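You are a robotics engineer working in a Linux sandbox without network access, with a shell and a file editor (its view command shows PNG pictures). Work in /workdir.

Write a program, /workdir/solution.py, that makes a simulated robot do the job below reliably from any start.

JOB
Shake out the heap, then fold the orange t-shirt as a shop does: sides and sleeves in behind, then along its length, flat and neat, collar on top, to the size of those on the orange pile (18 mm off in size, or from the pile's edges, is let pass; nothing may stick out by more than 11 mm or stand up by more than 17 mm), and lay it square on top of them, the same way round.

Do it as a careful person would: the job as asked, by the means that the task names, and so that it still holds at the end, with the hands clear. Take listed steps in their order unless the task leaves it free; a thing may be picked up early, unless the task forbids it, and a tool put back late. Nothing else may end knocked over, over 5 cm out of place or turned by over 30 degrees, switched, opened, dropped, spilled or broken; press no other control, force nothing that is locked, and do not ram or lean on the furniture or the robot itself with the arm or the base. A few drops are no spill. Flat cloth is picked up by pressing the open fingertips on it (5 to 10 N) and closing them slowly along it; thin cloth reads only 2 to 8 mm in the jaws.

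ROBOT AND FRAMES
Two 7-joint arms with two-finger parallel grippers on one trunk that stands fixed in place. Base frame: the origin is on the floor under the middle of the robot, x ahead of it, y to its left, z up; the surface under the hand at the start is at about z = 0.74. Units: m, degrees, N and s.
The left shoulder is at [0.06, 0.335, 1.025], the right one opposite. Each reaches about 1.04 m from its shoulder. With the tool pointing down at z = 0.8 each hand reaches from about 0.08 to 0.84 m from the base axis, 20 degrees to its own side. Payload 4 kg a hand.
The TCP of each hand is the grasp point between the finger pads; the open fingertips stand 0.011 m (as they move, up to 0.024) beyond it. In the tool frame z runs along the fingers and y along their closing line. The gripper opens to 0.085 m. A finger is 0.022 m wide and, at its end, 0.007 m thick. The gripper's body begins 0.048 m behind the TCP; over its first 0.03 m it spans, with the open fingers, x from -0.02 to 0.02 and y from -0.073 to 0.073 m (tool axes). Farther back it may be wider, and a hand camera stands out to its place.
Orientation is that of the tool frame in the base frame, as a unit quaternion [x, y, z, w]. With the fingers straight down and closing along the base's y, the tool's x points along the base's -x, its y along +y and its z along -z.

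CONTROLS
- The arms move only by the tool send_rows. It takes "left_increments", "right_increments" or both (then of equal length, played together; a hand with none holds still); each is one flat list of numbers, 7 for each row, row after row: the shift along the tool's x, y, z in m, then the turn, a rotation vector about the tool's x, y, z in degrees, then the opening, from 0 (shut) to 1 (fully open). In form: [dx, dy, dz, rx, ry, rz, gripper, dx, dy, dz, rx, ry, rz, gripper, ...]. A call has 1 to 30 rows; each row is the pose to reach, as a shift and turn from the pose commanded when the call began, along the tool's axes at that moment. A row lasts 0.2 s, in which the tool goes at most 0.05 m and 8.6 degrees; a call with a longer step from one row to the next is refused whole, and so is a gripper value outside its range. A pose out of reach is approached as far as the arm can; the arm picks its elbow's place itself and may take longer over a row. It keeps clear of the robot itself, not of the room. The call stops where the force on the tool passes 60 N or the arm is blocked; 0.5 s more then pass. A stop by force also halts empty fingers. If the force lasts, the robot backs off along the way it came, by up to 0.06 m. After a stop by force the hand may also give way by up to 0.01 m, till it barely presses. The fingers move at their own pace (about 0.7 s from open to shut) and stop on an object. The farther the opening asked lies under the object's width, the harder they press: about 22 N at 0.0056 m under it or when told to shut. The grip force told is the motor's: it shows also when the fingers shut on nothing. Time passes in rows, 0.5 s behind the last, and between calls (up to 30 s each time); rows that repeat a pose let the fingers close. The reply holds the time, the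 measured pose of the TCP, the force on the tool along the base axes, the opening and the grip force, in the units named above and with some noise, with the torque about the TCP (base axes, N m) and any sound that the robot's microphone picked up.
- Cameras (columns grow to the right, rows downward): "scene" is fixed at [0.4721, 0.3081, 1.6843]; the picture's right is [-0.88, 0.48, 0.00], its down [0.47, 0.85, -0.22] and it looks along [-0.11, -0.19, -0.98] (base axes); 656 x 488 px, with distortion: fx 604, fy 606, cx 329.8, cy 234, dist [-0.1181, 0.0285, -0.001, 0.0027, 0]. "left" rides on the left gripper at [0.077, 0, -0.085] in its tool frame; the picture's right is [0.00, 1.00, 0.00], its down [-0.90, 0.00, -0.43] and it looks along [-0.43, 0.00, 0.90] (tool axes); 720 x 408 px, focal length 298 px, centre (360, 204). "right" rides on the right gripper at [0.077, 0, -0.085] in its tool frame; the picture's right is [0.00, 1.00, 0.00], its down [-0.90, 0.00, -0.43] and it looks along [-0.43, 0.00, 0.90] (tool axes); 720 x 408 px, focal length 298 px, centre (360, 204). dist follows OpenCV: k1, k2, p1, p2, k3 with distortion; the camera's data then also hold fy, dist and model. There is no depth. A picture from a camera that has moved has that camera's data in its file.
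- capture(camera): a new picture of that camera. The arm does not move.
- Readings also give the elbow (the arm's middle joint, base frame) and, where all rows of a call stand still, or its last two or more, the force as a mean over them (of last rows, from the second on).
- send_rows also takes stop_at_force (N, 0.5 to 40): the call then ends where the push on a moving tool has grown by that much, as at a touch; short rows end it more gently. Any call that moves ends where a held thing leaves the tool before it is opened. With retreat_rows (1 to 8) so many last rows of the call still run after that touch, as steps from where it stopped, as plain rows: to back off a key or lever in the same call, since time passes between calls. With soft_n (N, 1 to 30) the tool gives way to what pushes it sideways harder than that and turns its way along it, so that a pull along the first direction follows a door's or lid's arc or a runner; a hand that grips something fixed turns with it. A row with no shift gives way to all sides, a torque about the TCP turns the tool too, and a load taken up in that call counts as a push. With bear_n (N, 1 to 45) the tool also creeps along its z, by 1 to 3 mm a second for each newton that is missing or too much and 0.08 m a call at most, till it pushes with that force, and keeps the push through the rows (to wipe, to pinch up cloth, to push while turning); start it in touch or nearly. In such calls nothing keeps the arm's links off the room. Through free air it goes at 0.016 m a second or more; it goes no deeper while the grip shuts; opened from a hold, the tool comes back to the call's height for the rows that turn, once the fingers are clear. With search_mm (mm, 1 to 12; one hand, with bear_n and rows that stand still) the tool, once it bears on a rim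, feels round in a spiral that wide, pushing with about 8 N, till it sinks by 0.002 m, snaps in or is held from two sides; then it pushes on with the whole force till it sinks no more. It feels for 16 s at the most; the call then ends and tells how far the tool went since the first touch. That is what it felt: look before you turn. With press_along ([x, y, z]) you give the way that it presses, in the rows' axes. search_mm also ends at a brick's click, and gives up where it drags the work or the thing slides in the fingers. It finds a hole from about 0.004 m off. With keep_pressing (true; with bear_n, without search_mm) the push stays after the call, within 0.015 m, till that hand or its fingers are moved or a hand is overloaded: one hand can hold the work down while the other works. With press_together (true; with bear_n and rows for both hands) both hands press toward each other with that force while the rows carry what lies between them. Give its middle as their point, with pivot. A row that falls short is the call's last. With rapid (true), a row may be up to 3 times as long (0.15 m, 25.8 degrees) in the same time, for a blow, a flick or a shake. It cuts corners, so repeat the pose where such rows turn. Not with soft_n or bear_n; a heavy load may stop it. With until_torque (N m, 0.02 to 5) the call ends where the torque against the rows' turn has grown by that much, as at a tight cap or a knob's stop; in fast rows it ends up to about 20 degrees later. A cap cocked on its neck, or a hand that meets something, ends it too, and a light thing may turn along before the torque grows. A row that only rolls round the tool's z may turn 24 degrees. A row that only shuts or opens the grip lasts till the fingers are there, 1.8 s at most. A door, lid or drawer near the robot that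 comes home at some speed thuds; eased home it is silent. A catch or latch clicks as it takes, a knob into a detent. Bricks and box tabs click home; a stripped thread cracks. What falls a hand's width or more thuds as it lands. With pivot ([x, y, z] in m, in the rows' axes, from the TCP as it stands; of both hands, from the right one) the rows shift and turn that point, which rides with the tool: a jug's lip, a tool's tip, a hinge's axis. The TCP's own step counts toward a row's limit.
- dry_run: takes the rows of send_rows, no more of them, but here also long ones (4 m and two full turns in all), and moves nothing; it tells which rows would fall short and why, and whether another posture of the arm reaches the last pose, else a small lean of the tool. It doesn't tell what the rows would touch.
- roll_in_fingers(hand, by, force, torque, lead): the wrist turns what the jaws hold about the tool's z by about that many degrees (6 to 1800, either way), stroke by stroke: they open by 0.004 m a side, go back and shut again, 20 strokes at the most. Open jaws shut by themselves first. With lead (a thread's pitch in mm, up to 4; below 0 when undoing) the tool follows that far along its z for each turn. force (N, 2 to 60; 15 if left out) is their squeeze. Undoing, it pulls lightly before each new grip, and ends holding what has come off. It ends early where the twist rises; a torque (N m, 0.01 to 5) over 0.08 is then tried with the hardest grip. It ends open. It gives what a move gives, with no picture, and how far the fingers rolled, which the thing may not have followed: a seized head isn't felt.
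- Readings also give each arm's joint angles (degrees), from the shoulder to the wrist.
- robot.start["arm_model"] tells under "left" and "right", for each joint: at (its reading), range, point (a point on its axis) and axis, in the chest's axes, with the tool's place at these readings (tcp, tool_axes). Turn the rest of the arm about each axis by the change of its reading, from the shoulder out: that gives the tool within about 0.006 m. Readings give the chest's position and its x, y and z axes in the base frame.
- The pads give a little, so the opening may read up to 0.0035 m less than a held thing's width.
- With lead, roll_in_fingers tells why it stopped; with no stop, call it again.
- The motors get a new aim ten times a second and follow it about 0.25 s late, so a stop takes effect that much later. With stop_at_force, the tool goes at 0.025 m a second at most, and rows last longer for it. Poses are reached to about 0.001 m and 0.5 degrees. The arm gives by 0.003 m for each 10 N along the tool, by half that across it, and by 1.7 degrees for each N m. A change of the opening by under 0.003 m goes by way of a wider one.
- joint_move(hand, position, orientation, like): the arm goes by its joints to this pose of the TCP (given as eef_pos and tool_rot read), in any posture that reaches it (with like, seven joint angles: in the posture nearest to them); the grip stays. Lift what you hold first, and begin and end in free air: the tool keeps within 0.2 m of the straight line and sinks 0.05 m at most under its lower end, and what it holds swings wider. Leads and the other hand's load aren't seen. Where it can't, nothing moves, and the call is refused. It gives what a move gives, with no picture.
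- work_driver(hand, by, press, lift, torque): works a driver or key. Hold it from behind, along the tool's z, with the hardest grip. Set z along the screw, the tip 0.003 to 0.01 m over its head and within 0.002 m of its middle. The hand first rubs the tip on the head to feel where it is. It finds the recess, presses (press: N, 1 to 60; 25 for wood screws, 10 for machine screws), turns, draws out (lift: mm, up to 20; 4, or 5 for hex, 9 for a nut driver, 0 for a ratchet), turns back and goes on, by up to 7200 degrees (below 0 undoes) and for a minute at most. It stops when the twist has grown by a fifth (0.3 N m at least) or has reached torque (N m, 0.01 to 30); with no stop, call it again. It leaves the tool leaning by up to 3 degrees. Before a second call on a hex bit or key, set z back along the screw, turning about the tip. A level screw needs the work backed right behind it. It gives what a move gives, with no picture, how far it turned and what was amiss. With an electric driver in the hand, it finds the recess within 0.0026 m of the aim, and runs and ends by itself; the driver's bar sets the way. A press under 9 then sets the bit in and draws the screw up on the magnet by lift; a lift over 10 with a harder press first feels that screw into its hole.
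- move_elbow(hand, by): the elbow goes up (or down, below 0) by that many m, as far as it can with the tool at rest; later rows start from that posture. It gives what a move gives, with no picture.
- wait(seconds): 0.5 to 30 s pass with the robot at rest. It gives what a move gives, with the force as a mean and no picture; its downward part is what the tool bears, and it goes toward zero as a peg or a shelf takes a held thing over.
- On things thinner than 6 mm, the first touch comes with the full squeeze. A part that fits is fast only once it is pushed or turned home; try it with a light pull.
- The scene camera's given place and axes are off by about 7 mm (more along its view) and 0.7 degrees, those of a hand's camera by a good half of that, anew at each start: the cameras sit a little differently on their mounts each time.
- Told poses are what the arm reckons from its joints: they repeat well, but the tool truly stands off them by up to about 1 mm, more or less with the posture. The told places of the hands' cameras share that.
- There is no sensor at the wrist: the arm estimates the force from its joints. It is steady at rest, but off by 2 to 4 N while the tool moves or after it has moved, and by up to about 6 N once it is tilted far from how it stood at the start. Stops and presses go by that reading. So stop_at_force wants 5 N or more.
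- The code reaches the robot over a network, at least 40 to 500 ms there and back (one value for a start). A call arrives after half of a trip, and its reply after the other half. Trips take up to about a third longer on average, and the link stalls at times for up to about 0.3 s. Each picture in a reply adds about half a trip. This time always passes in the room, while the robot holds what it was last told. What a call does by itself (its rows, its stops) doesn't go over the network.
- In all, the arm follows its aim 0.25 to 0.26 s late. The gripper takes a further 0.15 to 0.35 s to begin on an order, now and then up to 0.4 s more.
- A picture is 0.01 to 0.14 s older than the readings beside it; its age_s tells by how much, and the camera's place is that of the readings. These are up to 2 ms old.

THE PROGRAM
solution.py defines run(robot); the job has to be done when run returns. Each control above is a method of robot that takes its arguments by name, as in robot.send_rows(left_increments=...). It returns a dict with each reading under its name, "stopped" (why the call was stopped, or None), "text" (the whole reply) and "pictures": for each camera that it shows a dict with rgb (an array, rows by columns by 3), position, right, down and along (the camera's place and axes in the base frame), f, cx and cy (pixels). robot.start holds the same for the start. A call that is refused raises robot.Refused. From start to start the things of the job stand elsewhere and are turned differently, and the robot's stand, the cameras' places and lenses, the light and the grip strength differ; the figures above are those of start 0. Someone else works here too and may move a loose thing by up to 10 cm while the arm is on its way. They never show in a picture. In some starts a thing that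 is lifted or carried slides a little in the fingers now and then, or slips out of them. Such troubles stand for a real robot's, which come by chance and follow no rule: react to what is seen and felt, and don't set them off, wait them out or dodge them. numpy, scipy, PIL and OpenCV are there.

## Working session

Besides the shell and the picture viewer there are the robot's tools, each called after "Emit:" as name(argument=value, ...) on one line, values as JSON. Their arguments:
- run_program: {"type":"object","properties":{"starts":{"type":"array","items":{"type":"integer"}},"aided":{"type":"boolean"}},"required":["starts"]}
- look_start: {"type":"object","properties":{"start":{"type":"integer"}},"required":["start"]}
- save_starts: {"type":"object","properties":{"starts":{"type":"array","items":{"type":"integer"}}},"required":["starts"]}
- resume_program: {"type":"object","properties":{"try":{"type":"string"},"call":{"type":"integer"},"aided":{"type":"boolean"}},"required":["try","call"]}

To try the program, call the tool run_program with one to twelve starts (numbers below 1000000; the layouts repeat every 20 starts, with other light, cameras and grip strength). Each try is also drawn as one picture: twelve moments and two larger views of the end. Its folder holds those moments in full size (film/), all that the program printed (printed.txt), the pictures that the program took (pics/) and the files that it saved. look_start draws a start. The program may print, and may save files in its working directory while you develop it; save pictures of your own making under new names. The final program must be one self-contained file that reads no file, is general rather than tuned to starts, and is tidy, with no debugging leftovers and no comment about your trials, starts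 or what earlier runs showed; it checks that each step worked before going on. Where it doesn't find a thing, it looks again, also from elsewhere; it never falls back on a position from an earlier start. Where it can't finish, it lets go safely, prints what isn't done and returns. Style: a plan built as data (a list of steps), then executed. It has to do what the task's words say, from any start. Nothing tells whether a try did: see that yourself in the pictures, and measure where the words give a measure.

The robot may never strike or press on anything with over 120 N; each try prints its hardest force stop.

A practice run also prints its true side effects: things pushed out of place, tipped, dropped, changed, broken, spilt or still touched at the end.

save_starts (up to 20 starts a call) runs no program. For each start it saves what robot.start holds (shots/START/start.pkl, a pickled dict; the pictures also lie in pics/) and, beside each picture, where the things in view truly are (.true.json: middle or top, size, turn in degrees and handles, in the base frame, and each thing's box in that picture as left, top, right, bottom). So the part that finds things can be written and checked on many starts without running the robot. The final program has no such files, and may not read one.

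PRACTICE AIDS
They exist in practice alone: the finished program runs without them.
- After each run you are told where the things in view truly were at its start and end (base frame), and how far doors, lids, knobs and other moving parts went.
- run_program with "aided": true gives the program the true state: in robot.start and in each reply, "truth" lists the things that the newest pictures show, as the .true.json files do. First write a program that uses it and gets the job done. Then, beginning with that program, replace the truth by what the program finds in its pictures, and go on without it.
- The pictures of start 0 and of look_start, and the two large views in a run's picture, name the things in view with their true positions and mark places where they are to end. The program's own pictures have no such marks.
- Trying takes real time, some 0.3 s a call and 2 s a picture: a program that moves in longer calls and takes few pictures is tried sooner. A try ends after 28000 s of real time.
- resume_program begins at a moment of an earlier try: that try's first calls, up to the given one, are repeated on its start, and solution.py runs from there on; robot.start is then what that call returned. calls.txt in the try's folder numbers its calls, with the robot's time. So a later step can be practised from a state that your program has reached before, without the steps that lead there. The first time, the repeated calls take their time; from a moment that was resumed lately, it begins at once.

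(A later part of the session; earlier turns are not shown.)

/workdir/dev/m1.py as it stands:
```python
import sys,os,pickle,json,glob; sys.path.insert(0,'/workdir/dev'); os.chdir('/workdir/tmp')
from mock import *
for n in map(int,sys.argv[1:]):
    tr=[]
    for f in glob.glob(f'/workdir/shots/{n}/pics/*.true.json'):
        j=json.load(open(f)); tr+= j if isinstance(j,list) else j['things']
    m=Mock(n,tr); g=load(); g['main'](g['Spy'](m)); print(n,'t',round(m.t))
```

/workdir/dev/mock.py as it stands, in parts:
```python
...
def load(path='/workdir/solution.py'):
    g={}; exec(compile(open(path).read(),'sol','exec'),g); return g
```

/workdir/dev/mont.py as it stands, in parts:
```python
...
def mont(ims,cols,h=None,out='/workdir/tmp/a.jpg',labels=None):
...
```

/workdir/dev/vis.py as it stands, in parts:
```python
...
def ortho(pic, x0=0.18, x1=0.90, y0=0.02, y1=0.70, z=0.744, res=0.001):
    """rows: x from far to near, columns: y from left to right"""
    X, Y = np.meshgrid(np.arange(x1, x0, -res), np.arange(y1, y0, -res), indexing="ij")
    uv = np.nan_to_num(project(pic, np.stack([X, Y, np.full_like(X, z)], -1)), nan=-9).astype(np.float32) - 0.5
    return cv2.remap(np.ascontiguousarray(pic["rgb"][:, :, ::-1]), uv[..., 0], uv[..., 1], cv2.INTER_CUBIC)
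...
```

```bash
cd /workdir; cat dev/core/a_arms.py; cat dev/core/dbg.py; cat dev/b.sh; cat dev/x1.py
```

```text
"""Shake out a heaped t-shirt, fold it as a shop does and lay it square on the pile."""
from dataclasses import dataclass, replace

import cv2
import numpy as np
from scipy import ndimage
from scipy.optimize import least_squares
from scipy.spatial.transform import Rotation

HANDS = ("left", "right")
SHOULDER = {"left": np.array([0.06, 0.335, 1.025]), "right": np.array([0.06, -0.335, 1.025])}
UPPER_ARM, FOREARM, WRIST_TO_TIP = 0.421, 0.314, 0.332
TCP_TO_TIP = 0.022
TIP_TO_CAMERA = np.array([0.077, 0.0, -0.107])
HALF_JAW = 0.0425
TABLE = 0.74
UP = np.array([0.0, 0.0, 1.0])
UPRIGHT = Rotation.identity()


class Trouble(Exception):
    """A step did not work."""


def vec(*values):
    return np.array(values, float)


def unit(v):
    return np.asarray(v, float) / (np.linalg.norm(v) + 1e-12)


def left_of(v):
    return vec(-v[1], v[0])


def heading(degrees):
    return vec(np.cos(np.radians(degrees)), np.sin(np.radians(degrees)))


def bearing(v):
    return np.degrees(np.arctan2(v[1], v[0]))


def above(xy, height):
    return vec(xy[0], xy[1], TABLE + height)


def flat(xy):
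    return vec(xy[0], xy[1], 0.0)


def pointing(way, degrees):
    """The lean that swings the fingertips from straight down toward `way`."""
    return Rotation.from_rotvec(np.radians(degrees) * np.cross(unit(flat(way)), UP))


# ---------------------------------------------------------------- the arms

@dataclass
class Pose:
    """The shut fingertips' place; the tool's turn about the vertical, its lean and its opening."""
    tip: np.ndarray
    yaw: float
    lean: Rotation
    grip: float

    @property
    def rot(self):
        return self.lean * Rotation.from_euler("z", self.yaw, degrees=True) * Rotation.from_quat([0, 1, 0, 0])

    @property
    def tcp(self):
        return self.tip - TCP_TO_TIP * self.rot.apply(UP)

    def toward(self, other, part):
        lean = self.lean * Rotation.from_rotvec(part * (self.lean.inv() * other.lean).as_rotvec())
        return Pose(self.tip + part * (other.tip - self.tip), self.yaw + part * (other.yaw - self.yaw),
                    lean, self.grip + part * (other.grip - self.grip))


def stretch(hand, tip, axis):
    """How far the wrist is from the shoulder, and how far it is bent with the elbow up."""
    wrist = tip - WRIST_TO_TIP * axis - SHOULDER[hand]
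    reach = np.linalg.norm(wrist)
    out = wrist / reach
    along = (UPPER_ARM ** 2 - FOREARM ** 2 + reach ** 2) / (2 * reach)
    elbow = along * out + np.sqrt(max(0.0, UPPER_ARM ** 2 - along ** 2)) * unit(UP - out * out[2])
    return reach, np.degrees(np.arccos(np.clip(unit(wrist - elbow) @ axis, -1, 1)))


def least_lean(hand, tip, start=UPRIGHT, way=None):
    """The least further lean, outward or toward `way`, with which the arm reaches `tip` at ease."""
    out = (tip - SHOULDER[hand])[:2]
    way = out if way is None else way * np.sign(way @ out)
    sense = -1 if stretch(hand, tip, start.apply(-UP))[0] < 0.31 else 1
    for degrees in range(0, 75 * sense, sense):
        lean = pointing(way, degrees) * start
        reach, bend = stretch(hand, tip, lean.apply(-UP))
        if 0.31 <= reach <= 0.695 and bend <= 105:
            return lean
    raise Trouble(f"the {hand} hand cannot reach {np.round(tip, 2)}")


def nearest_yaw(closing, near):
    """The yaw nearest to `near` at which the jaws close along `closing`."""
    return (bearing(closing) - near) % 180 + near - 90


class Arms:
    """Moves the hands through legs. A leg gives, for each hand, the fields of Pose that change."""
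    EASY_JOINTS = {"left": [-10, 25, 10, 60, 0, 95, -70], "right": [50, 25, 15, 80, -10, 75, 60]}

    def __init__(self, robot):
        self.robot = robot
        self.reply = robot.start
        self.pose = {}
        for hand in HANDS:
            width = self.width(hand)
            self.measure(hand, -90.0, min(1.0, width / (2 * HALF_JAW)) if width > 0.015 else 0.0)

    def measure(self, hand, near_yaw, grip):
        rot = Rotation.from_quat(self.reply[hand + "_tool_rot"])
        axis = rot.apply(UP)
        lean = pointing(axis[:2], np.degrees(np.arccos(np.clip(-axis[2], -1, 1))))
        yaw = (bearing((lean.inv() * rot).apply([-1, 0, 0])) - near_yaw + 180) % 360 + near_yaw - 180
        self.pose[hand] = Pose(np.array(self.reply[hand + "_eef_pos"]) + TCP_TO_TIP * axis, yaw, lean, grip)

    def tip(self, hand):
        return self.pose[hand].tip.copy()

    def width(self, hand):
        return self.reply[hand + "_gripper_width"]

    def holds(self, hand):
        return self.pose[hand].grip == 0 and self.width(hand) > 0.001

    def check_hold(self, hands):
        for hand in hands:
            if not self.holds(hand):
                raise Trouble(f"the {hand} hand has no cloth in it")

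    def rows(self, legs, step, turn):
        """Cuts the legs into rows, each a Pose for every hand that moves."""
        now = {hand: self.pose[hand] for hand in HANDS if any(hand in leg for leg in legs)}
        rows = []
        for leg in legs:
            goal, count = {}, leg.get("rows", 1)
            for hand, pose in now.items():
                change = dict(leg.get(hand, {}))
                if "tip" in change and "lean" not in change:
                    change["lean"] = least_lean(hand, change["tip"])
                goal[hand] = replace(pose, **change)
                swing = np.degrees((pose.lean.inv() * goal[hand].lean).magnitude())
                angle = np.hypot(abs(goal[hand].yaw - pose.yaw), swing) + 0.3 * min(swing, abs(goal[hand].yaw - pose.yaw))
                way = np.linalg.norm(goal[hand].tip - pose.tip) + TCP_TO_TIP * np.radians(swing)
                count = max(count, int(np.ceil(way / leg.get("step", step))), int(np.ceil(angle / turn)))
            rows += [{hand: now[hand].toward(goal[hand], k / count) for hand in now} for k in range(1, count + 1)]
            now = goal
        return rows

    def send(self, rows, **options):
        """One call of send_rows. Tells whether the hands came to its last row."""
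        increments = {}
        for hand in rows[0]:
            origin, back = self.pose[hand].tcp, self.pose[hand].rot.inv()
            increments[hand + "_increments"] = [
                float(value) for row in rows for value in
                (*back.apply(row[hand].tcp - origin), *(back * row[hand].rot).as_rotvec(degrees=True), row[hand].grip)]
        self.reply = self.robot.send_rows(**increments, **options)
        arrived = not self.reply["stopped"]
        for hand, goal in rows[-1].items():
            self.measure(hand, (self.pose[hand].yaw + goal.yaw) / 2, goal.grip)
            arrived = arrived and np.linalg.norm(self.tip(hand) - goal.tip) < 0.015
        if arrived and "bear_n" not in options:
            self.pose.update(rows[-1])
        return arrived

    def move(self, *legs, step=0.048, turn=8.2, **options):
        """Plays the legs. After a stop in mid-air with the cloth still in hand it goes on, twice at most."""
        rows, stops = self.rows(legs, step, turn), 0
        while rows:
            part, rows = rows[:30], rows[30:]
            held = [hand for hand in part[0] if self.holds(hand) and all(row[hand].grip == 0 for row in part)]
            arrived = self.send(part, **options)
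            self.check_hold(held)
            if not arrived:
                stops += 1
                if stops > 2 or not held or not self.reply["stopped"]:
                    raise Trouble(f"a move fell short ({self.reply['stopped'] or 'out of reach'})")
                gaps = [sum(np.linalg.norm(row[hand].tip - self.tip(hand)) for hand in row) for row in part]
                rest = part[int(np.argmin(gaps)):] + rows
                rows = self.rows([{hand: vars(pose) for hand, pose in rest[0].items()}], step / 2, turn) + rest[1:]

    def ease(self, hand):
        """Brings an empty arm that has wound itself up back into its usual posture."""
        joints = self.reply[hand + "_joint angles"]
        if joints[1] > 8 and abs(joints[2] - self.EASY_JOINTS[hand][2]) < 40:
            return
        goal = Pose(above((0.5, 0.45 if hand == "left" else -0.1), 0.35), -90.0, UPRIGHT, self.pose[hand].grip)
        self.reply = self.robot.joint_move(hand=hand, position=goal.tcp.tolist(),
                                           orientation=goal.rot.as_quat().tolist(), like=self.EASY_JOINTS[hand])
        self.measure(hand, goal.yaw, goal.grip)

    def camera_at(self, hand, xy, height, yaw=-90.0):
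        """The change that puts the hand's camera over `xy`, with the open fingers out of its way."""
        lean = pointing(heading(yaw + 180), 14)
        for _ in range(3):
            tip = above(xy, height) - Pose(None, yaw, lean, 1.0).rot.apply(TIP_TO_CAMERA)
            lean = least_lean(hand, tip, pointing(heading(yaw + 180), 14))
        return dict(tip=tip, yaw=yaw, lean=lean, grip=1.0)


# ---------------------------------------------------------------- development hooks
import os, pickle, time, traceback
T0 = time.time()
def say(*a):
    with open("log.txt", "a") as f: print(*a, file=f)
class Spy:
    def __init__(s, robot): s.r = robot; s.start = robot.start; s.Refused = robot.Refused; s.n = 0; s.last = robot.start; s.truth = robot.start.get("truth"); s.calls = 0
    def __getattr__(s, name):
        def call(**kw):
            import sys
            rep = getattr(s.r, name)(**kw); s.calls += 1
            names = [f.name for f in traceback.extract_stack()[:-1] if f.name not in ("call", "send", "move", "<module>", "run", "look", "picture", "<listcomp>", "<lambda>", "_run")]
            if name == "capture":
                s.n += 1; s.truth = rep.get("truth")
                if not hasattr(s.r, "quiet"):
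                    pickle.dump({"pic": rep["pictures"][kw["camera"]], "truth": s.truth, "state": {k: v for k, v in s.last.items() if k not in ("pictures", "truth")}}, open(f"cap_{s.n:03d}_{kw['camera']}_{names[-1]}.pkl", "wb"))
                t = next((t for t in s.truth or [] if t["name"] == "orange t-shirt"), None)
                say(f"#{s.calls} cap {s.n} {kw['camera']} {'/'.join(names[-2:])}", f"open {t['lies_open']} top {t['top_z']}" if t and "lies_open" in t else "")
            else:
                s.last = rep
                say(f"#{s.calls} r{time.time()-T0:.0f} t{rep['t']:.0f} {'/'.join(names[-2:])} " + " ".join(f"{h[0].upper()}{np.round(rep[h+'_eef_pos'],3).tolist()} w{rep[h+'_gripper_width']*1000:.1f} F{np.linalg.norm(rep[h+'_force']):.0f}" for h in HANDS if h + "_increments" in kw or kw.get("hand") == h), ("STOP " + rep["stopped"][:110]) if rep["stopped"] else "", *[l[:200] for l in rep["text"].split("\n") if "out of reach" in l])
            return rep
        return call
def run(robot):
    try: main(Spy(robot))
    except Exception as e:
        say(traceback.format_exc()); print("EXC", repr(e)[:100])
#!/bin/bash
# b.sh exp.py : core + dev hooks + experiment -> solution.py
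cd /workdir/dev; cat core/[a-c]_*.py core/dbg.py "$@" > /workdir/solution.py; python3 -m py_compile /workdir/solution.py && echo ok; date
def main(robot):
    a = Arms(robot); a.ease("left")
    a.move({"left": a.camera_at("left", (0.5, 0.47), 0.56), "right": a.camera_at("right", (0.46, -0.06), 0.5)})
    robot.capture(camera="left"); robot.capture(camera="right")
    c = vec(*[t for t in robot.start["truth"] + robot.truth if t["name"].startswith("folded")][0]["centre"][:2])
    for hand, other, park in (("right", "left", (0.5, 0.55)), ("left", "right", (0.47, -0.34))):
        a.move({other: dict(tip=above(park, 0.25), yaw=-90)})
        for yaw, H, off in ((-90, 0.46, 0), (-180, 0.27, 0.03), (-270, 0.46, 0)):
            a.move({hand: a.camera_at(hand, c + off * heading(yaw + 180), H, yaw)}); robot.capture(camera=hand)
        a.move({hand: dict(yaw=-90)})
```

```bash
cd /workdir; cat dev/vis.py dev/mont.py dev/show.py; cat dev/lib2.py
```

```text
import numpy as np, cv2
def project(pic, pts):
    d = pts - np.array(pic["position"]); z = d @ np.array(pic["along"]); z = np.where(z > 0.02, z, np.nan)
    x = d @ np.array(pic["right"]) / z; y = d @ np.array(pic["down"]) / z
    if pic.get("dist") is not None:
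        k1, k2, p1, p2, k3 = pic["dist"]; r = x * x + y * y; r = np.where(r < 1.2, r, np.nan); k = 1 + r * (k1 + r * (k2 + r * k3))
        x, y = x * k + 2 * p1 * x * y + p2 * (r + 2 * x * x), y * k + p1 * (r + 2 * y * y) + 2 * p2 * x * y
    return np.stack([pic["cx"] + pic["f"] * x, pic["cy"] + pic.get("fy", pic["f"]) * y], -1)
def ortho(pic, x0=0.18, x1=0.90, y0=0.02, y1=0.70, z=0.744, res=0.001):
    """rows: x from far to near, columns: y from left to right"""
    X, Y = np.meshgrid(np.arange(x1, x0, -res), np.arange(y1, y0, -res), indexing="ij")
    uv = np.nan_to_num(project(pic, np.stack([X, Y, np.full_like(X, z)], -1)), nan=-9).astype(np.float32) - 0.5
    return cv2.remap(np.ascontiguousarray(pic["rgb"][:, :, ::-1]), uv[..., 0], uv[..., 1], cv2.INTER_CUBIC)
def grid(im, x1=0.90, y1=0.70, res=0.001, step=0.1):
    for x in np.arange(np.floor(x1 / step) * step, -1, -step):
        r = int(round((x1 - x) / res))
        if r < im.shape[0]: im[r, ::4] = (255, 0, 0); cv2.putText(im, f"{x:.2f}", (0, r - 2), 0, 0.4, (255, 0, 0), 1)
    for y in np.arange(np.floor(y1 / step) * step, -1, -step):
        c = int(round((y1 - y) / res))
        if c < im.shape[1]: im[::4, c] = (255, 0, 0); cv2.putText(im, f"{y:.2f}", (c + 2, im.shape[0] - 3), 0, 0.4, (255, 0, 0), 1)
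    return im
def marks(im, truth, x1=0.90, y1=0.70, res=0.001):
    for t in truth or []:
        if t["name"] == "orange t-shirt":
            for p in t["own_corners"] + [t["neck"]]: cv2.circle(im, (int((y1 - p[1]) / res), int((x1 - p[0]) / res)), 3, (0, 255, 0), -1)
    return im
import sys,glob,pickle,cv2,numpy as np
def mont(ims,cols,h=None,out='/workdir/tmp/a.jpg',labels=None):
    h=h or ims[0].shape[0]
    ims=[cv2.resize(m,(int(m.shape[1]*h/m.shape[0]),h),interpolation=cv2.INTER_AREA) for m in ims]
    w=max(m.shape[1] for m in ims)
    ims=[np.pad(m,((0,2),(0,w-m.shape[1]+2),(0,0))) for m in ims]
    for i,m in enumerate(ims):
        if labels: cv2.putText(m,str(labels[i]),(3,14),0,0.45,(255,0,0),1,cv2.LINE_AA)
    while len(ims)%cols: ims.append(np.zeros_like(ims[0]))
    cv2.imwrite(out,np.vstack([np.hstack(ims[i:i+cols]) for i in range(0,len(ims),cols)]),[cv2.IMWRITE_JPEG_QUALITY,92])
def cap(f): return pickle.load(open(f,'rb'))
def bgr(f): return np.ascontiguousarray(cap(f)['pic']['rgb'][:,:,::-1])
import sys; sys.path.insert(0,'/workdir/dev')
from mont import *; from vis import *
import argparse
ap=argparse.ArgumentParser(); ap.add_argument('f',nargs='+'); ap.add_argument('-c',type=int,default=3); ap.add_argument('-H',type=int,default=500); ap.add_argument('-b',default='0.22,0.84,0.06,0.66'); ap.add_argument('-z',type=float,default=0.745); ap.add_argument('--raw',action='store_true')
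a=ap.parse_args(); x0,x1,y0,y1=map(float,a.b.split(',')); ims=[]; res=(x1-x0)/a.H
for f in a.f:
    c=cap(f)
    ims.append(bgr(f) if a.raw else marks(grid(ortho(c['pic'],x0,x1,y0,y1,a.z,res),x1,y1,res),c['truth'],x1,y1,res))
mont(ims,min(a.c,len(ims)),a.H,labels=[f.split('/')[-2][3:]+' '+f.split('/')[-1][4:-4] for f in a.f])
import time, pickle, os
import numpy as np, cv2
from scipy.spatial.transform import Rotation as Rot

HANDS = ("left", "right")
SHOULDER = {"left": np.array([0.06, 0.335, 1.025]), "right": np.array([0.06, -0.335, 1.025])}
TABLE = 0.74
Z = np.array([0, 0, 1.0])
def A(*v): return np.array(v, float)
def P(xy, h): return A(xy[0], xy[1], TABLE + h)
def unit(v):
    v = np.asarray(v, float); return v / (np.linalg.norm(v) + 1e-12)
def down(yaw=0.0, pitch=0.0):
    return Rot.from_euler("z", yaw, degrees=True) * Rot.from_euler("y", -pitch, degrees=True) * Rot.from_quat([0, 1, 0, 0])
def wrist_reach(h, tip, R): return np.linalg.norm(tip - 0.332 * R.apply(Z) - SHOULDER[h])
def posture(h, tip, R):
    """reach of the wrist, bend of the wrist and tilt of the upper arm with the elbow up"""
    z = R.apply(Z); w = tip - 0.332 * z - SHOULDER[h]; d = np.linalg.norm(w)
    if d > 0.734: return d, 180.0, 90.0
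    u = w / d; up = unit(Z - u * u[2]); a = (0.421 ** 2 - 0.314 ** 2 + d * d) / (2 * d)
    e = a * u + np.sqrt(max(0, 0.421 ** 2 - a * a)) * up
    return d, np.degrees(np.arccos(np.clip(unit(w - e) @ z, -1, 1))), np.degrees(np.arcsin(e @ unit(w * [1, 1, 0]) / 0.421))
def leaned(h, tip, yaw, pitch=0.0, level=False, far=0.69):
    """least lean that brings the fingertips to tip"""
    R = down(yaw, pitch)
    out = unit((tip - SHOULDER[h]) * [1, 1, 0]); axis = np.cross(out, Z)
    if level:
        y = R.apply([0, 1, 0]); axis = y * np.sign(axis @ y)
    best = None
    sign = -1 if posture(h, tip, R)[0] < 0.31 else 1
    for a in range(0, 80 * sign, sign):
        Q = Rot.from_rotvec(np.radians(a) * axis) * R
        d, bend, _ = posture(h, tip, Q)
        if 0.31 <= d <= far and bend <= 105: return Q
    raise RuntimeError(f"out of reach {h} {tip}")
def say(*a):
    with open("log.txt", "a") as f: print(*a, file=f)

class Bot:
    """poses are those of the shut fingertips (0.022 beyond the TCP)"""
    TIP = 0.022
    def __init__(s, robot):
        s.r = robot; s.last = robot.start; s.truth = robot.start.get("truth"); s.n = 0; s.t0 = time.time()
        s.p = {}; s.R = {}; s.g = {}; s.yaw = {}
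        for h in HANDS:
            s.sync(h); w = s.last[h + "_gripper_width"]
            s.g[h] = 0.0 if w < 0.015 else min(1.0, w / 0.085)
            x = s.R[h].apply([-1, 0, 0]); s.yaw[h] = (np.degrees(np.arctan2(x[1], x[0])) - 40) % 360 - 320
    def sync(s, h):
        s.R[h] = Rot.from_quat(s.last[h + "_tool_rot"]); s.p[h] = A(*s.last[h + "_eef_pos"]) + s.TIP * s.R[h].apply(Z)
    def log(s, tag=""):
        l = s.last
        say(f"[{tag}] real {time.time()-s.t0:.0f} t {l['t']:.1f} " + " ".join(f"{h[0].upper()} {np.round(s.p[h],3).tolist()} F{l[h+'_force']} w{l[h+'_gripper_width']*1000:.1f}" for h in HANDS), l["stopped"] or "")
        if tag in ("BAD", "survey"): say("  q  ", l["left_joint angles"], l["right_joint angles"])
    def rows(s, h, poses):
        out = []; Ri = s.R[h].inv(); p0 = s.p[h] - s.TIP * s.R[h].apply(Z)
        for p, R, g in poses:
            out += [*Ri.apply(p - s.TIP * R.apply(Z) - p0), *(Ri * R).as_rotvec(degrees=True), g]
        return [float(v) for v in out]
    def play(s, tracks, **kw):
        n = max(len(t) for t in tracks.values())
        for i in range(0, n, 30):
            part = {h: t[i:i + 30] for h, t in tracks.items()}
            s.last = s.r.send_rows(**{h + "_increments": s.rows(h, t) for h, t in part.items()}, **kw)
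            bad = False
            for h, t in part.items():
                want = t[-1]; s.sync(h); off = np.linalg.norm(s.p[h] - want[0]); s.g[h] = want[2]
                if not (s.last["stopped"] or "bear_n" in kw or off > 0.015): s.p[h], s.R[h] = want[:2]
                elif "bear_n" not in kw and "stop_at_force" not in kw: bad = True
            if bad:
                s.log("BAD"); say(*[l for l in s.last["text"].split("\n") if "row" in l or "leant" in l]); raise RuntimeError("move fell short")
            if s.last["stopped"]: break
        return s.last
    def track(s, legs, step=0.045, turn=8.0):
        """leg: hand -> dict(p, yaw, pitch, level, g, R); 'n', 'step'"""
        hands = [h for h in HANDS if any(h in l for l in legs)]
        cur = {h: (s.p[h], s.R[h], s.g[h], s.yaw[h]) for h in hands}; tr = {h: [] for h in hands}
        for l in legs:
            goal = {}; n = l.get("n", 1)
            for h in hands:
                a = l.get(h, {}); p = np.asarray(a.get("p", cur[h][0]), float); yaw = a.get("yaw", cur[h][3])
                if "R" in a: R = a["R"]
                elif a.get("keep") or not ({"p", "yaw", "pitch"} & set(a)): R = cur[h][1]
                else: R = leaned(h, p, yaw, a.get("pitch", 0), a.get("level", False))
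                goal[h] = (p, R, a.get("g", cur[h][2]), yaw)
            def pose(h, u):
                c, g = cur[h], goal[h]
                l0 = c[1] * down(c[3]).inv(); l1 = g[1] * down(g[3]).inv()
                lean = l0 * Rot.from_rotvec(u * (l0.inv() * l1).as_rotvec())
                return c[0] + u * (g[0] - c[0]), lean * down(c[3] + u * (g[3] - c[3])), c[2] + u * (g[2] - c[2])
            while True:
                ok = True
                for h in hands:
                    ps = [pose(h, k / n) for k in range(n + 1)]
                    for a, b in zip(ps, ps[1:]):
                        d = np.linalg.norm(b[0] - s.TIP * b[1].apply(Z) - a[0] + s.TIP * a[1].apply(Z))
                        if d > l.get("step", step) + 1e-9 or np.degrees((a[1].inv() * b[1]).magnitude()) > l.get("turn", turn): ok = False
                if ok: break
                n += 1
            for h in hands: tr[h] += [pose(h, k / n) for k in range(1, n + 1)]
            cur = goal
        for h in hands: s.yaw[h] = cur[h][3]
        return tr
    def go(s, *legs, step=0.048, turn=8.4, **kw):
        return s.play(s.track(legs, step, turn), **kw)
    def snap(s, cam, tag=""):
        rep = s.r.capture(camera=cam); s.truth = rep.get("truth")
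        pic = rep["pictures"][cam]; s.n += 1
        with open(f"cap_{s.n:03d}_{cam}_{tag}.pkl", "wb") as f:
            pickle.dump({"pic": pic, "truth": rep.get("truth"), "state": {k: v for k, v in s.last.items() if k not in ("pictures", "truth")}}, f)
        return pic
    def shirt(s):
        for t in s.truth or []:
            if t["name"] == "orange t-shirt": return t
    def tell(s):
        t = s.shirt()
        if t: say("   truth", t["own_corners"], "neck", t["neck"], "open", t["lies_open"], "top", t["top_z"])
    def pinch(s, spots, opening=0.45, h0=0.010, force=7.0, rows=5):
        """spots: hand -> (xy, yaw)"""
        R = {h: leaned(h, P(xy, 0), yaw, level=True) for h, (xy, yaw) in spots.items()}
        s.go({h: dict(p=P(xy, 0.07), R=R[h], yaw=yaw, g=opening) for h, (xy, yaw) in spots.items()}, {h: dict(p=P(xy, h0), keep=True) for h, (xy, yaw) in spots.items()})
        tr = {h: [(s.p[h], s.R[h], opening)] * 4 + [(s.p[h] + s.R[h].apply([0.0003 * (k % 2), 0, 0]), s.R[h], opening * max(0, 1 - k / rows)) for k in range(1, rows + 3)] for h in spots}
        s.play(tr, bear_n=force)
        s.log("pinched")
    def nip(s, spots, opening=0.45, force=7.0, rows=4, h0=0.012, anchor=True, ready=None):
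        """spots: hand -> (xy of the inner finger's face, outward direction, yaw near)"""
        half = opening * 0.0425; R = {}; yaw = {}; out = {}; c = {}
        for h, (xy, o, near) in spots.items():
            out[h] = A(*unit(o), 0); yaw[h] = (np.degrees(np.arctan2(o[1], o[0])) - 90 - near + 90) % 180 + near - 90
            c[h] = A(*xy) + half * out[h][:2]; R[h] = leaned(h, P(c[h], 0), yaw[h], level=True)
        if ready: s.go(*ready)
        s.go({h: dict(p=P(c[h], 0.06), R=R[h], yaw=yaw[h], g=opening) for h in spots}, {h: dict(p=P(c[h], h0), keep=True) for h in spots})
        tr = {h: [(s.p[h], s.R[h], opening)] * 4 + [(s.p[h] - anchor * half * min(1, k / rows) * out[h], s.R[h], opening * max(0, 1 - k / rows)) for k in range(1, rows + 3)] for h in spots}
        s.play(tr, bear_n=force)
        s.log("nipped")
    def arc(s, ends, rise, n=10, tilt=0.0, **kw):
        p0 = {h: s.p[h].copy() for h in ends}; legs = []
        for t in np.arange(1, n + 1) / n:
            leg = {}
            for h, e in ends.items():
                p = p0[h] + (e - p0[h]) * (0.5 * t + 0.25 * (1 - np.cos(np.pi * t))) + rise * np.sin(np.pi * t) * Z
                R = Rot.from_rotvec(np.radians(tilt * t) * np.cross(Z, unit((e - p0[h]) * [1, 1, 0]))) * leaned(h, p, s.yaw[h])
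                leg[h] = dict(p=p, R=R)
            legs.append(leg)
        s.go(*legs, **kw)
    def shake(s, hands, d, times=3):
        legs = []
        for i in range(times):
            legs += [{**{h: dict(p=s.p[h] + d, keep=True) for h in hands}, "step": 0.149}, {**{h: dict(p=s.p[h], keep=True) for h in hands}, "step": 0.149}]
        s.go(*legs, rapid=True)
    def let_go(s, hands, g=0.4):
        s.go({**{h: dict(g=g) for h in hands}}, {h: dict(p=s.p[h] + 0.08 * Z, keep=True) for h in hands})
    def survey(s, tag="", xy=(0.47, 0.37)):
        R = Rot.from_euler("x", 8, degrees=True) * down(-90)
        s.go({"left": dict(p=A(xy[0], xy[1] + 0.12, 1.16), yaw=-90, R=R, g=1.0), "right": dict(p=A(0.42, -0.07, 0.95), yaw=-90, g=1.0)})
        pic = s.snap("left", tag); s.tell(); s.log("survey"); return pic

def run(robot):
    import traceback
    try: main(Bot(robot))
    except Exception as e:
        say(traceback.format_exc()); print("EXC", repr(e)[:100])
def pair(c, h, w, th=0.0, yaws=(-45, -135), **kw):
    d = A(-np.sin(np.radians(th)), np.cos(np.radians(th))) * w / 2
    return {"left": dict(p=P(A(*c) + d, h), yaw=yaws[0], **kw), "right": dict(p=P(A(*c) - d, h), yaw=yaws[1], **kw)}
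def unnip(b, outs, opening=0.45, beyond=0.012, lift=0.003):
    half = opening * 0.0425; o = {h: A(*unit(v), 0) for h, v in outs.items()}
    tr = {h: [(b.p[h] + half * k / 4 * o[h], b.R[h], opening * k / 4) for k in range(1, 5)] for h in o}
    for h in o: tr[h] += [(tr[h][-1][0] + beyond * o[h] + lift * Z, b.R[h], opening)] * 2
    b.play(tr)
    b.go({h: dict(p=b.p[h] + 0.08 * Z) for h in o})
```

```bash
cd /workdir; sed -i 's/if not hasattr(s.r, "quiet"):/if "Mock" not in type(s.r).__name__:/' dev/core/dbg.py; grep -n "class \|quiet" dev/mock.py dev/m1.py; cat runs/016_start0/pics/002_left.json; echo; cat runs/016_start0/log.txt | cut -c1-200; cat runs/016_start0/calls.txt | head -30; python3 - <<'E'
import pickle
for s in (0,1):
    d=pickle.load(open(f'/workdir/shots/{s}/start.pkl','rb'))
    print([k for k in d]); 
import json,glob
print(glob.glob('/workdir/shots/0/**',recursive=True))
print(json.dumps(json.load(open(glob.glob('/workdir/shots/0/**/*scene.true.json',recursive=True)[0])))[:3000])
E
```

```text
dev/mock.py:28:class Refused(Exception): pass
dev/mock.py:29:class Mock:
dev/mock.py:33:        s.g={h:1.0 for h in s.q}; s.t=0; s.n=0; s.truth=truth; s.start['truth']=truth; s.warn=[]; s.quiet=False; s.start.update(s.reply())
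dev/mock.py:64:            if not s.quiet:
{"position": [0.5002, 0.469, 1.2999], "right": [1.0, -0.0004, 0.0014], "down": [-0.0007, -0.9802, 0.1982], "along": [0.0012, -0.1982, -0.9802], "f": 298.3, "cx": 360.0, "cy": 204.0, "age_s": 0.05}
#1 r2 t3 _run_code/main L[0.501, 0.416, 1.199] w85.1 F1 R[0.46, -0.114, 1.139] w85.1 F2 
#2 cap 1 left _run_code/main open 0.17 top 0.872
#3 cap 2 right _run_code/main open 0.17 top 0.872
#4 r5 t6 _run_code/main L[0.5, 0.55, 1.012] w85.1 F2 
#5 r6 t6 _run_code/main R[0.448, -0.113, 1.099] w85.1 F1 
#6 cap 3 right _run_code/main open 0.17 top 0.872
#7 r9 t10 _run_code/main R[0.424, -0.06, 0.909] w85.1 F2 
#8 cap 4 right _run_code/main open 0.17 top 0.872
#9 r12 t14 _run_code/main R[0.451, -0.003, 1.1] w85.1 F1 
#10 cap 5 right _run_code/main open 0.17 top 0.872
#11 r17 t19 _run_code/main R[0.451, -0.002, 1.101] w85.1 F1 
#12 r19 t22 _run_code/main R[0.47, -0.339, 1.012] w85.1 F1 
#13 r23 t27 _run_code/main L[0.468, -0.134, 1.117] w85.1 F1 
#14 cap 6 left _run_code/main open 0.17 top 0.872
#15 r27 t31 _run_code/main L[0.424, -0.059, 0.91] w85.1 F1 
#16 cap 7 left _run_code/main open 0.17 top 0.872
#17 r30 t35 _run_code/main L[0.448, -0.004, 1.1] w85.1 F1 
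#18 cap 8 left _run_code/main open 0.17 top 0.872
#19 r34 t40 _run_code/main L[0.449, -0.005, 1.099] w85.1 F2 
1 3.1 s send_rows
2 3.3 s capture
3 3.6 s capture
4 5.5 s send_rows
5 6.5 s send_rows
6 6.8 s capture
7 10.1 s send_rows
8 10.4 s capture
9 13.7 s send_rows
10 13.9 s capture
11 19.3 s send_rows
12 22.3 s send_rows
13 26.9 s send_rows
14 27.1 s capture
15 31.1 s send_rows
16 31.4 s capture
17 34.8 s send_rows
18 35.0 s capture
19 40.2 s send_rows
['stopped', 'text', 't', 'left_eef_pos', 'left_tool_rot', 'left_force', 'left_wrist_torque', 'left_gripper_width', 'left_grip_force', 'left_joint angles', 'left_elbow', 'right_eef_pos', 'right_tool_rot', 'right_force', 'right_wrist_torque', 'right_gripper_width', 'right_grip_force', 'right_joint angles', 'right_elbow', 'chest position', 'chest axes', 'pictures', 'arm_model']
['stopped', 'text', 't', 'left_eef_pos', 'left_tool_rot', 'left_force', 'left_wrist_torque', 'left_gripper_width', 'left_grip_force', 'left_joint angles', 'left_elbow', 'right_eef_pos', 'right_tool_rot', 'right_force', 'right_wrist_torque', 'right_gripper_width', 'right_grip_force', 'right_joint angles', 'right_elbow', 'chest position', 'chest axes', 'pictures', 'arm_model']
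['/workdir/shots/0/', '/workdir/shots/0/start.pkl', '/workdir/shots/0/pics', '/workdir/shots/0/pics/000_scene.png', '/workdir/shots/0/pics/000_left.json', '/workdir/shots/0/pics/000_left.png', '/workdir/shots/0/pics/000_scene.json', '/workdir/shots/0/pics/000_scene.true.json', '/workdir/shots/0/pics/000_right.true.json', '/workdir/shots/0/pics/000_right.png', '/workdir/shots/0/pics/000_left.true.json', '/workdir/shots/0/pics/000_right.json']
{"time_s": 0.0, "things": [{"name": "orange t-shirt", "centre": [0.486, 0.308, 0.776], "corners": [[0.388, 0.338, 0.742], [0.549, 0.208, 0.75], [0.592, 0.283, 0.752], [0.476, 0.422, 0.745]], "top_z": 0.872, "own_corners": [[0.559, 0.304, 0.743], [0.474, 0.287, 0.76], [0.47, 0.409, 0.741], [0.54, 0.231, 0.741]], "lies_open": 0.17, "neck": [0.393, 0.356, 0.742], "box": [254, 306, 396, 431]}, {"name": "folded orange t-shirt", "centre": [0.448, -0.059, 0.771], "size": [0.215, 0.244, 0.021], "yaw": -80.0, "tilt": 0, "foot_top_z": [0.761, 0.781], "box": [151, 68, 323, 238]}, {"name": "folded orange t-shirt", "centre": [0.459, -0.047, 0.75], "size": [0.215, 0.244, 0.021], "yaw": -82.0, "tilt": 0, "foot_top_z": [0.738, 0.762], "box": [157, 156, 323, 245]}]}
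```

View /workdir/start0/pics/000_scene.png

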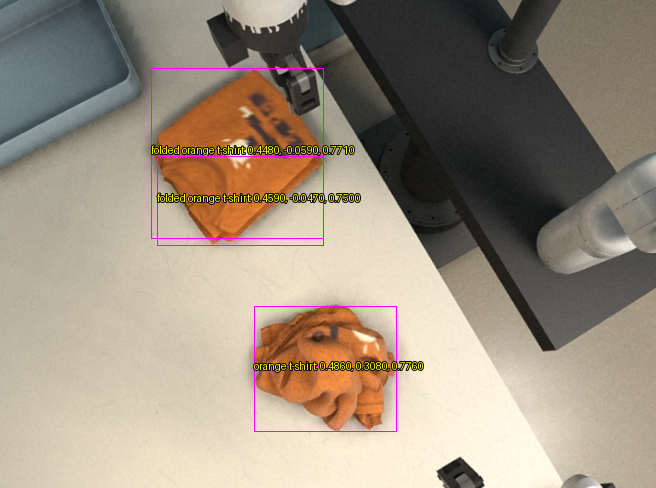

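```bash
cd /workdir; cat >> dev/mont.py <<'E'
import json
def load(png):
    p=json.load(open(png[:-4]+'.json')); p['rgb']=np.ascontiguousarray(cv2.imread(png)[:,:,::-1]); return p
def truth0(s): return json.load(open(f'/workdir/shots/{s}/pics/000_scene.true.json'))['things']
E
cat > /tmp/v.py <<'E'
import sys; sys.path.insert(0,'/workdir/dev')
from mont import *; from vis import *
ims=[];lab=[]
for s in (0,13,14):
    fs=sorted(glob.glob(f'/workdir/runs/016_start{s}/pics/0*.png'))[3:]
    T=[t for t in truth0(s) if t['name'].startswith('folded')]
    c=np.array(T[0]['centre']); print(s,[(t['centre'],t['yaw'],t['size']) for t in T])
    for f in (fs[2],fs[3],fs[5],fs[6]):
        res=0.0008; x1=c[0]+.17; y1=c[1]+.17
        im=ortho(load(f),c[0]-.17,x1,c[1]-.17,y1,0.781,res)
        for t,col in zip(T,((0,255,0),(255,0,0))):
            a=np.radians(t['yaw']); u=np.array([np.cos(a),np.sin(a)]); v=np.array([-u[1],u[0]])
            for i,j in((1,1),(1,-1),(-1,-1),(-1,1)):
                p=np.array(t['centre'][:2])+i*u*t['size'][0]/2+j*v*t['size'][1]/2
                cv2.circle(im,(int((y1-p[1])/res),int((x1-p[0])/res)),3,col,-1)
        ims.append(im); lab.append(f'{s} '+f.split('/')[-1])
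mont(ims,4,400,labels=lab)
E
python3 /tmp/v.py
```

```text
0 [([0.448, -0.059, 0.771], -80.0, [0.215, 0.244, 0.021]), ([0.459, -0.047, 0.75], -82.0, [0.215, 0.244, 0.021])]
13 [([0.463, -0.072, 0.771], -73.0, [0.215, 0.244, 0.021]), ([0.473, -0.059, 0.75], -76.0, [0.215, 0.244, 0.021])]
14 [([0.543, -0.087, 0.771], -84.0, [0.215, 0.244, 0.021]), ([0.555, -0.078, 0.75], -86.0, [0.215, 0.244, 0.021])]
```

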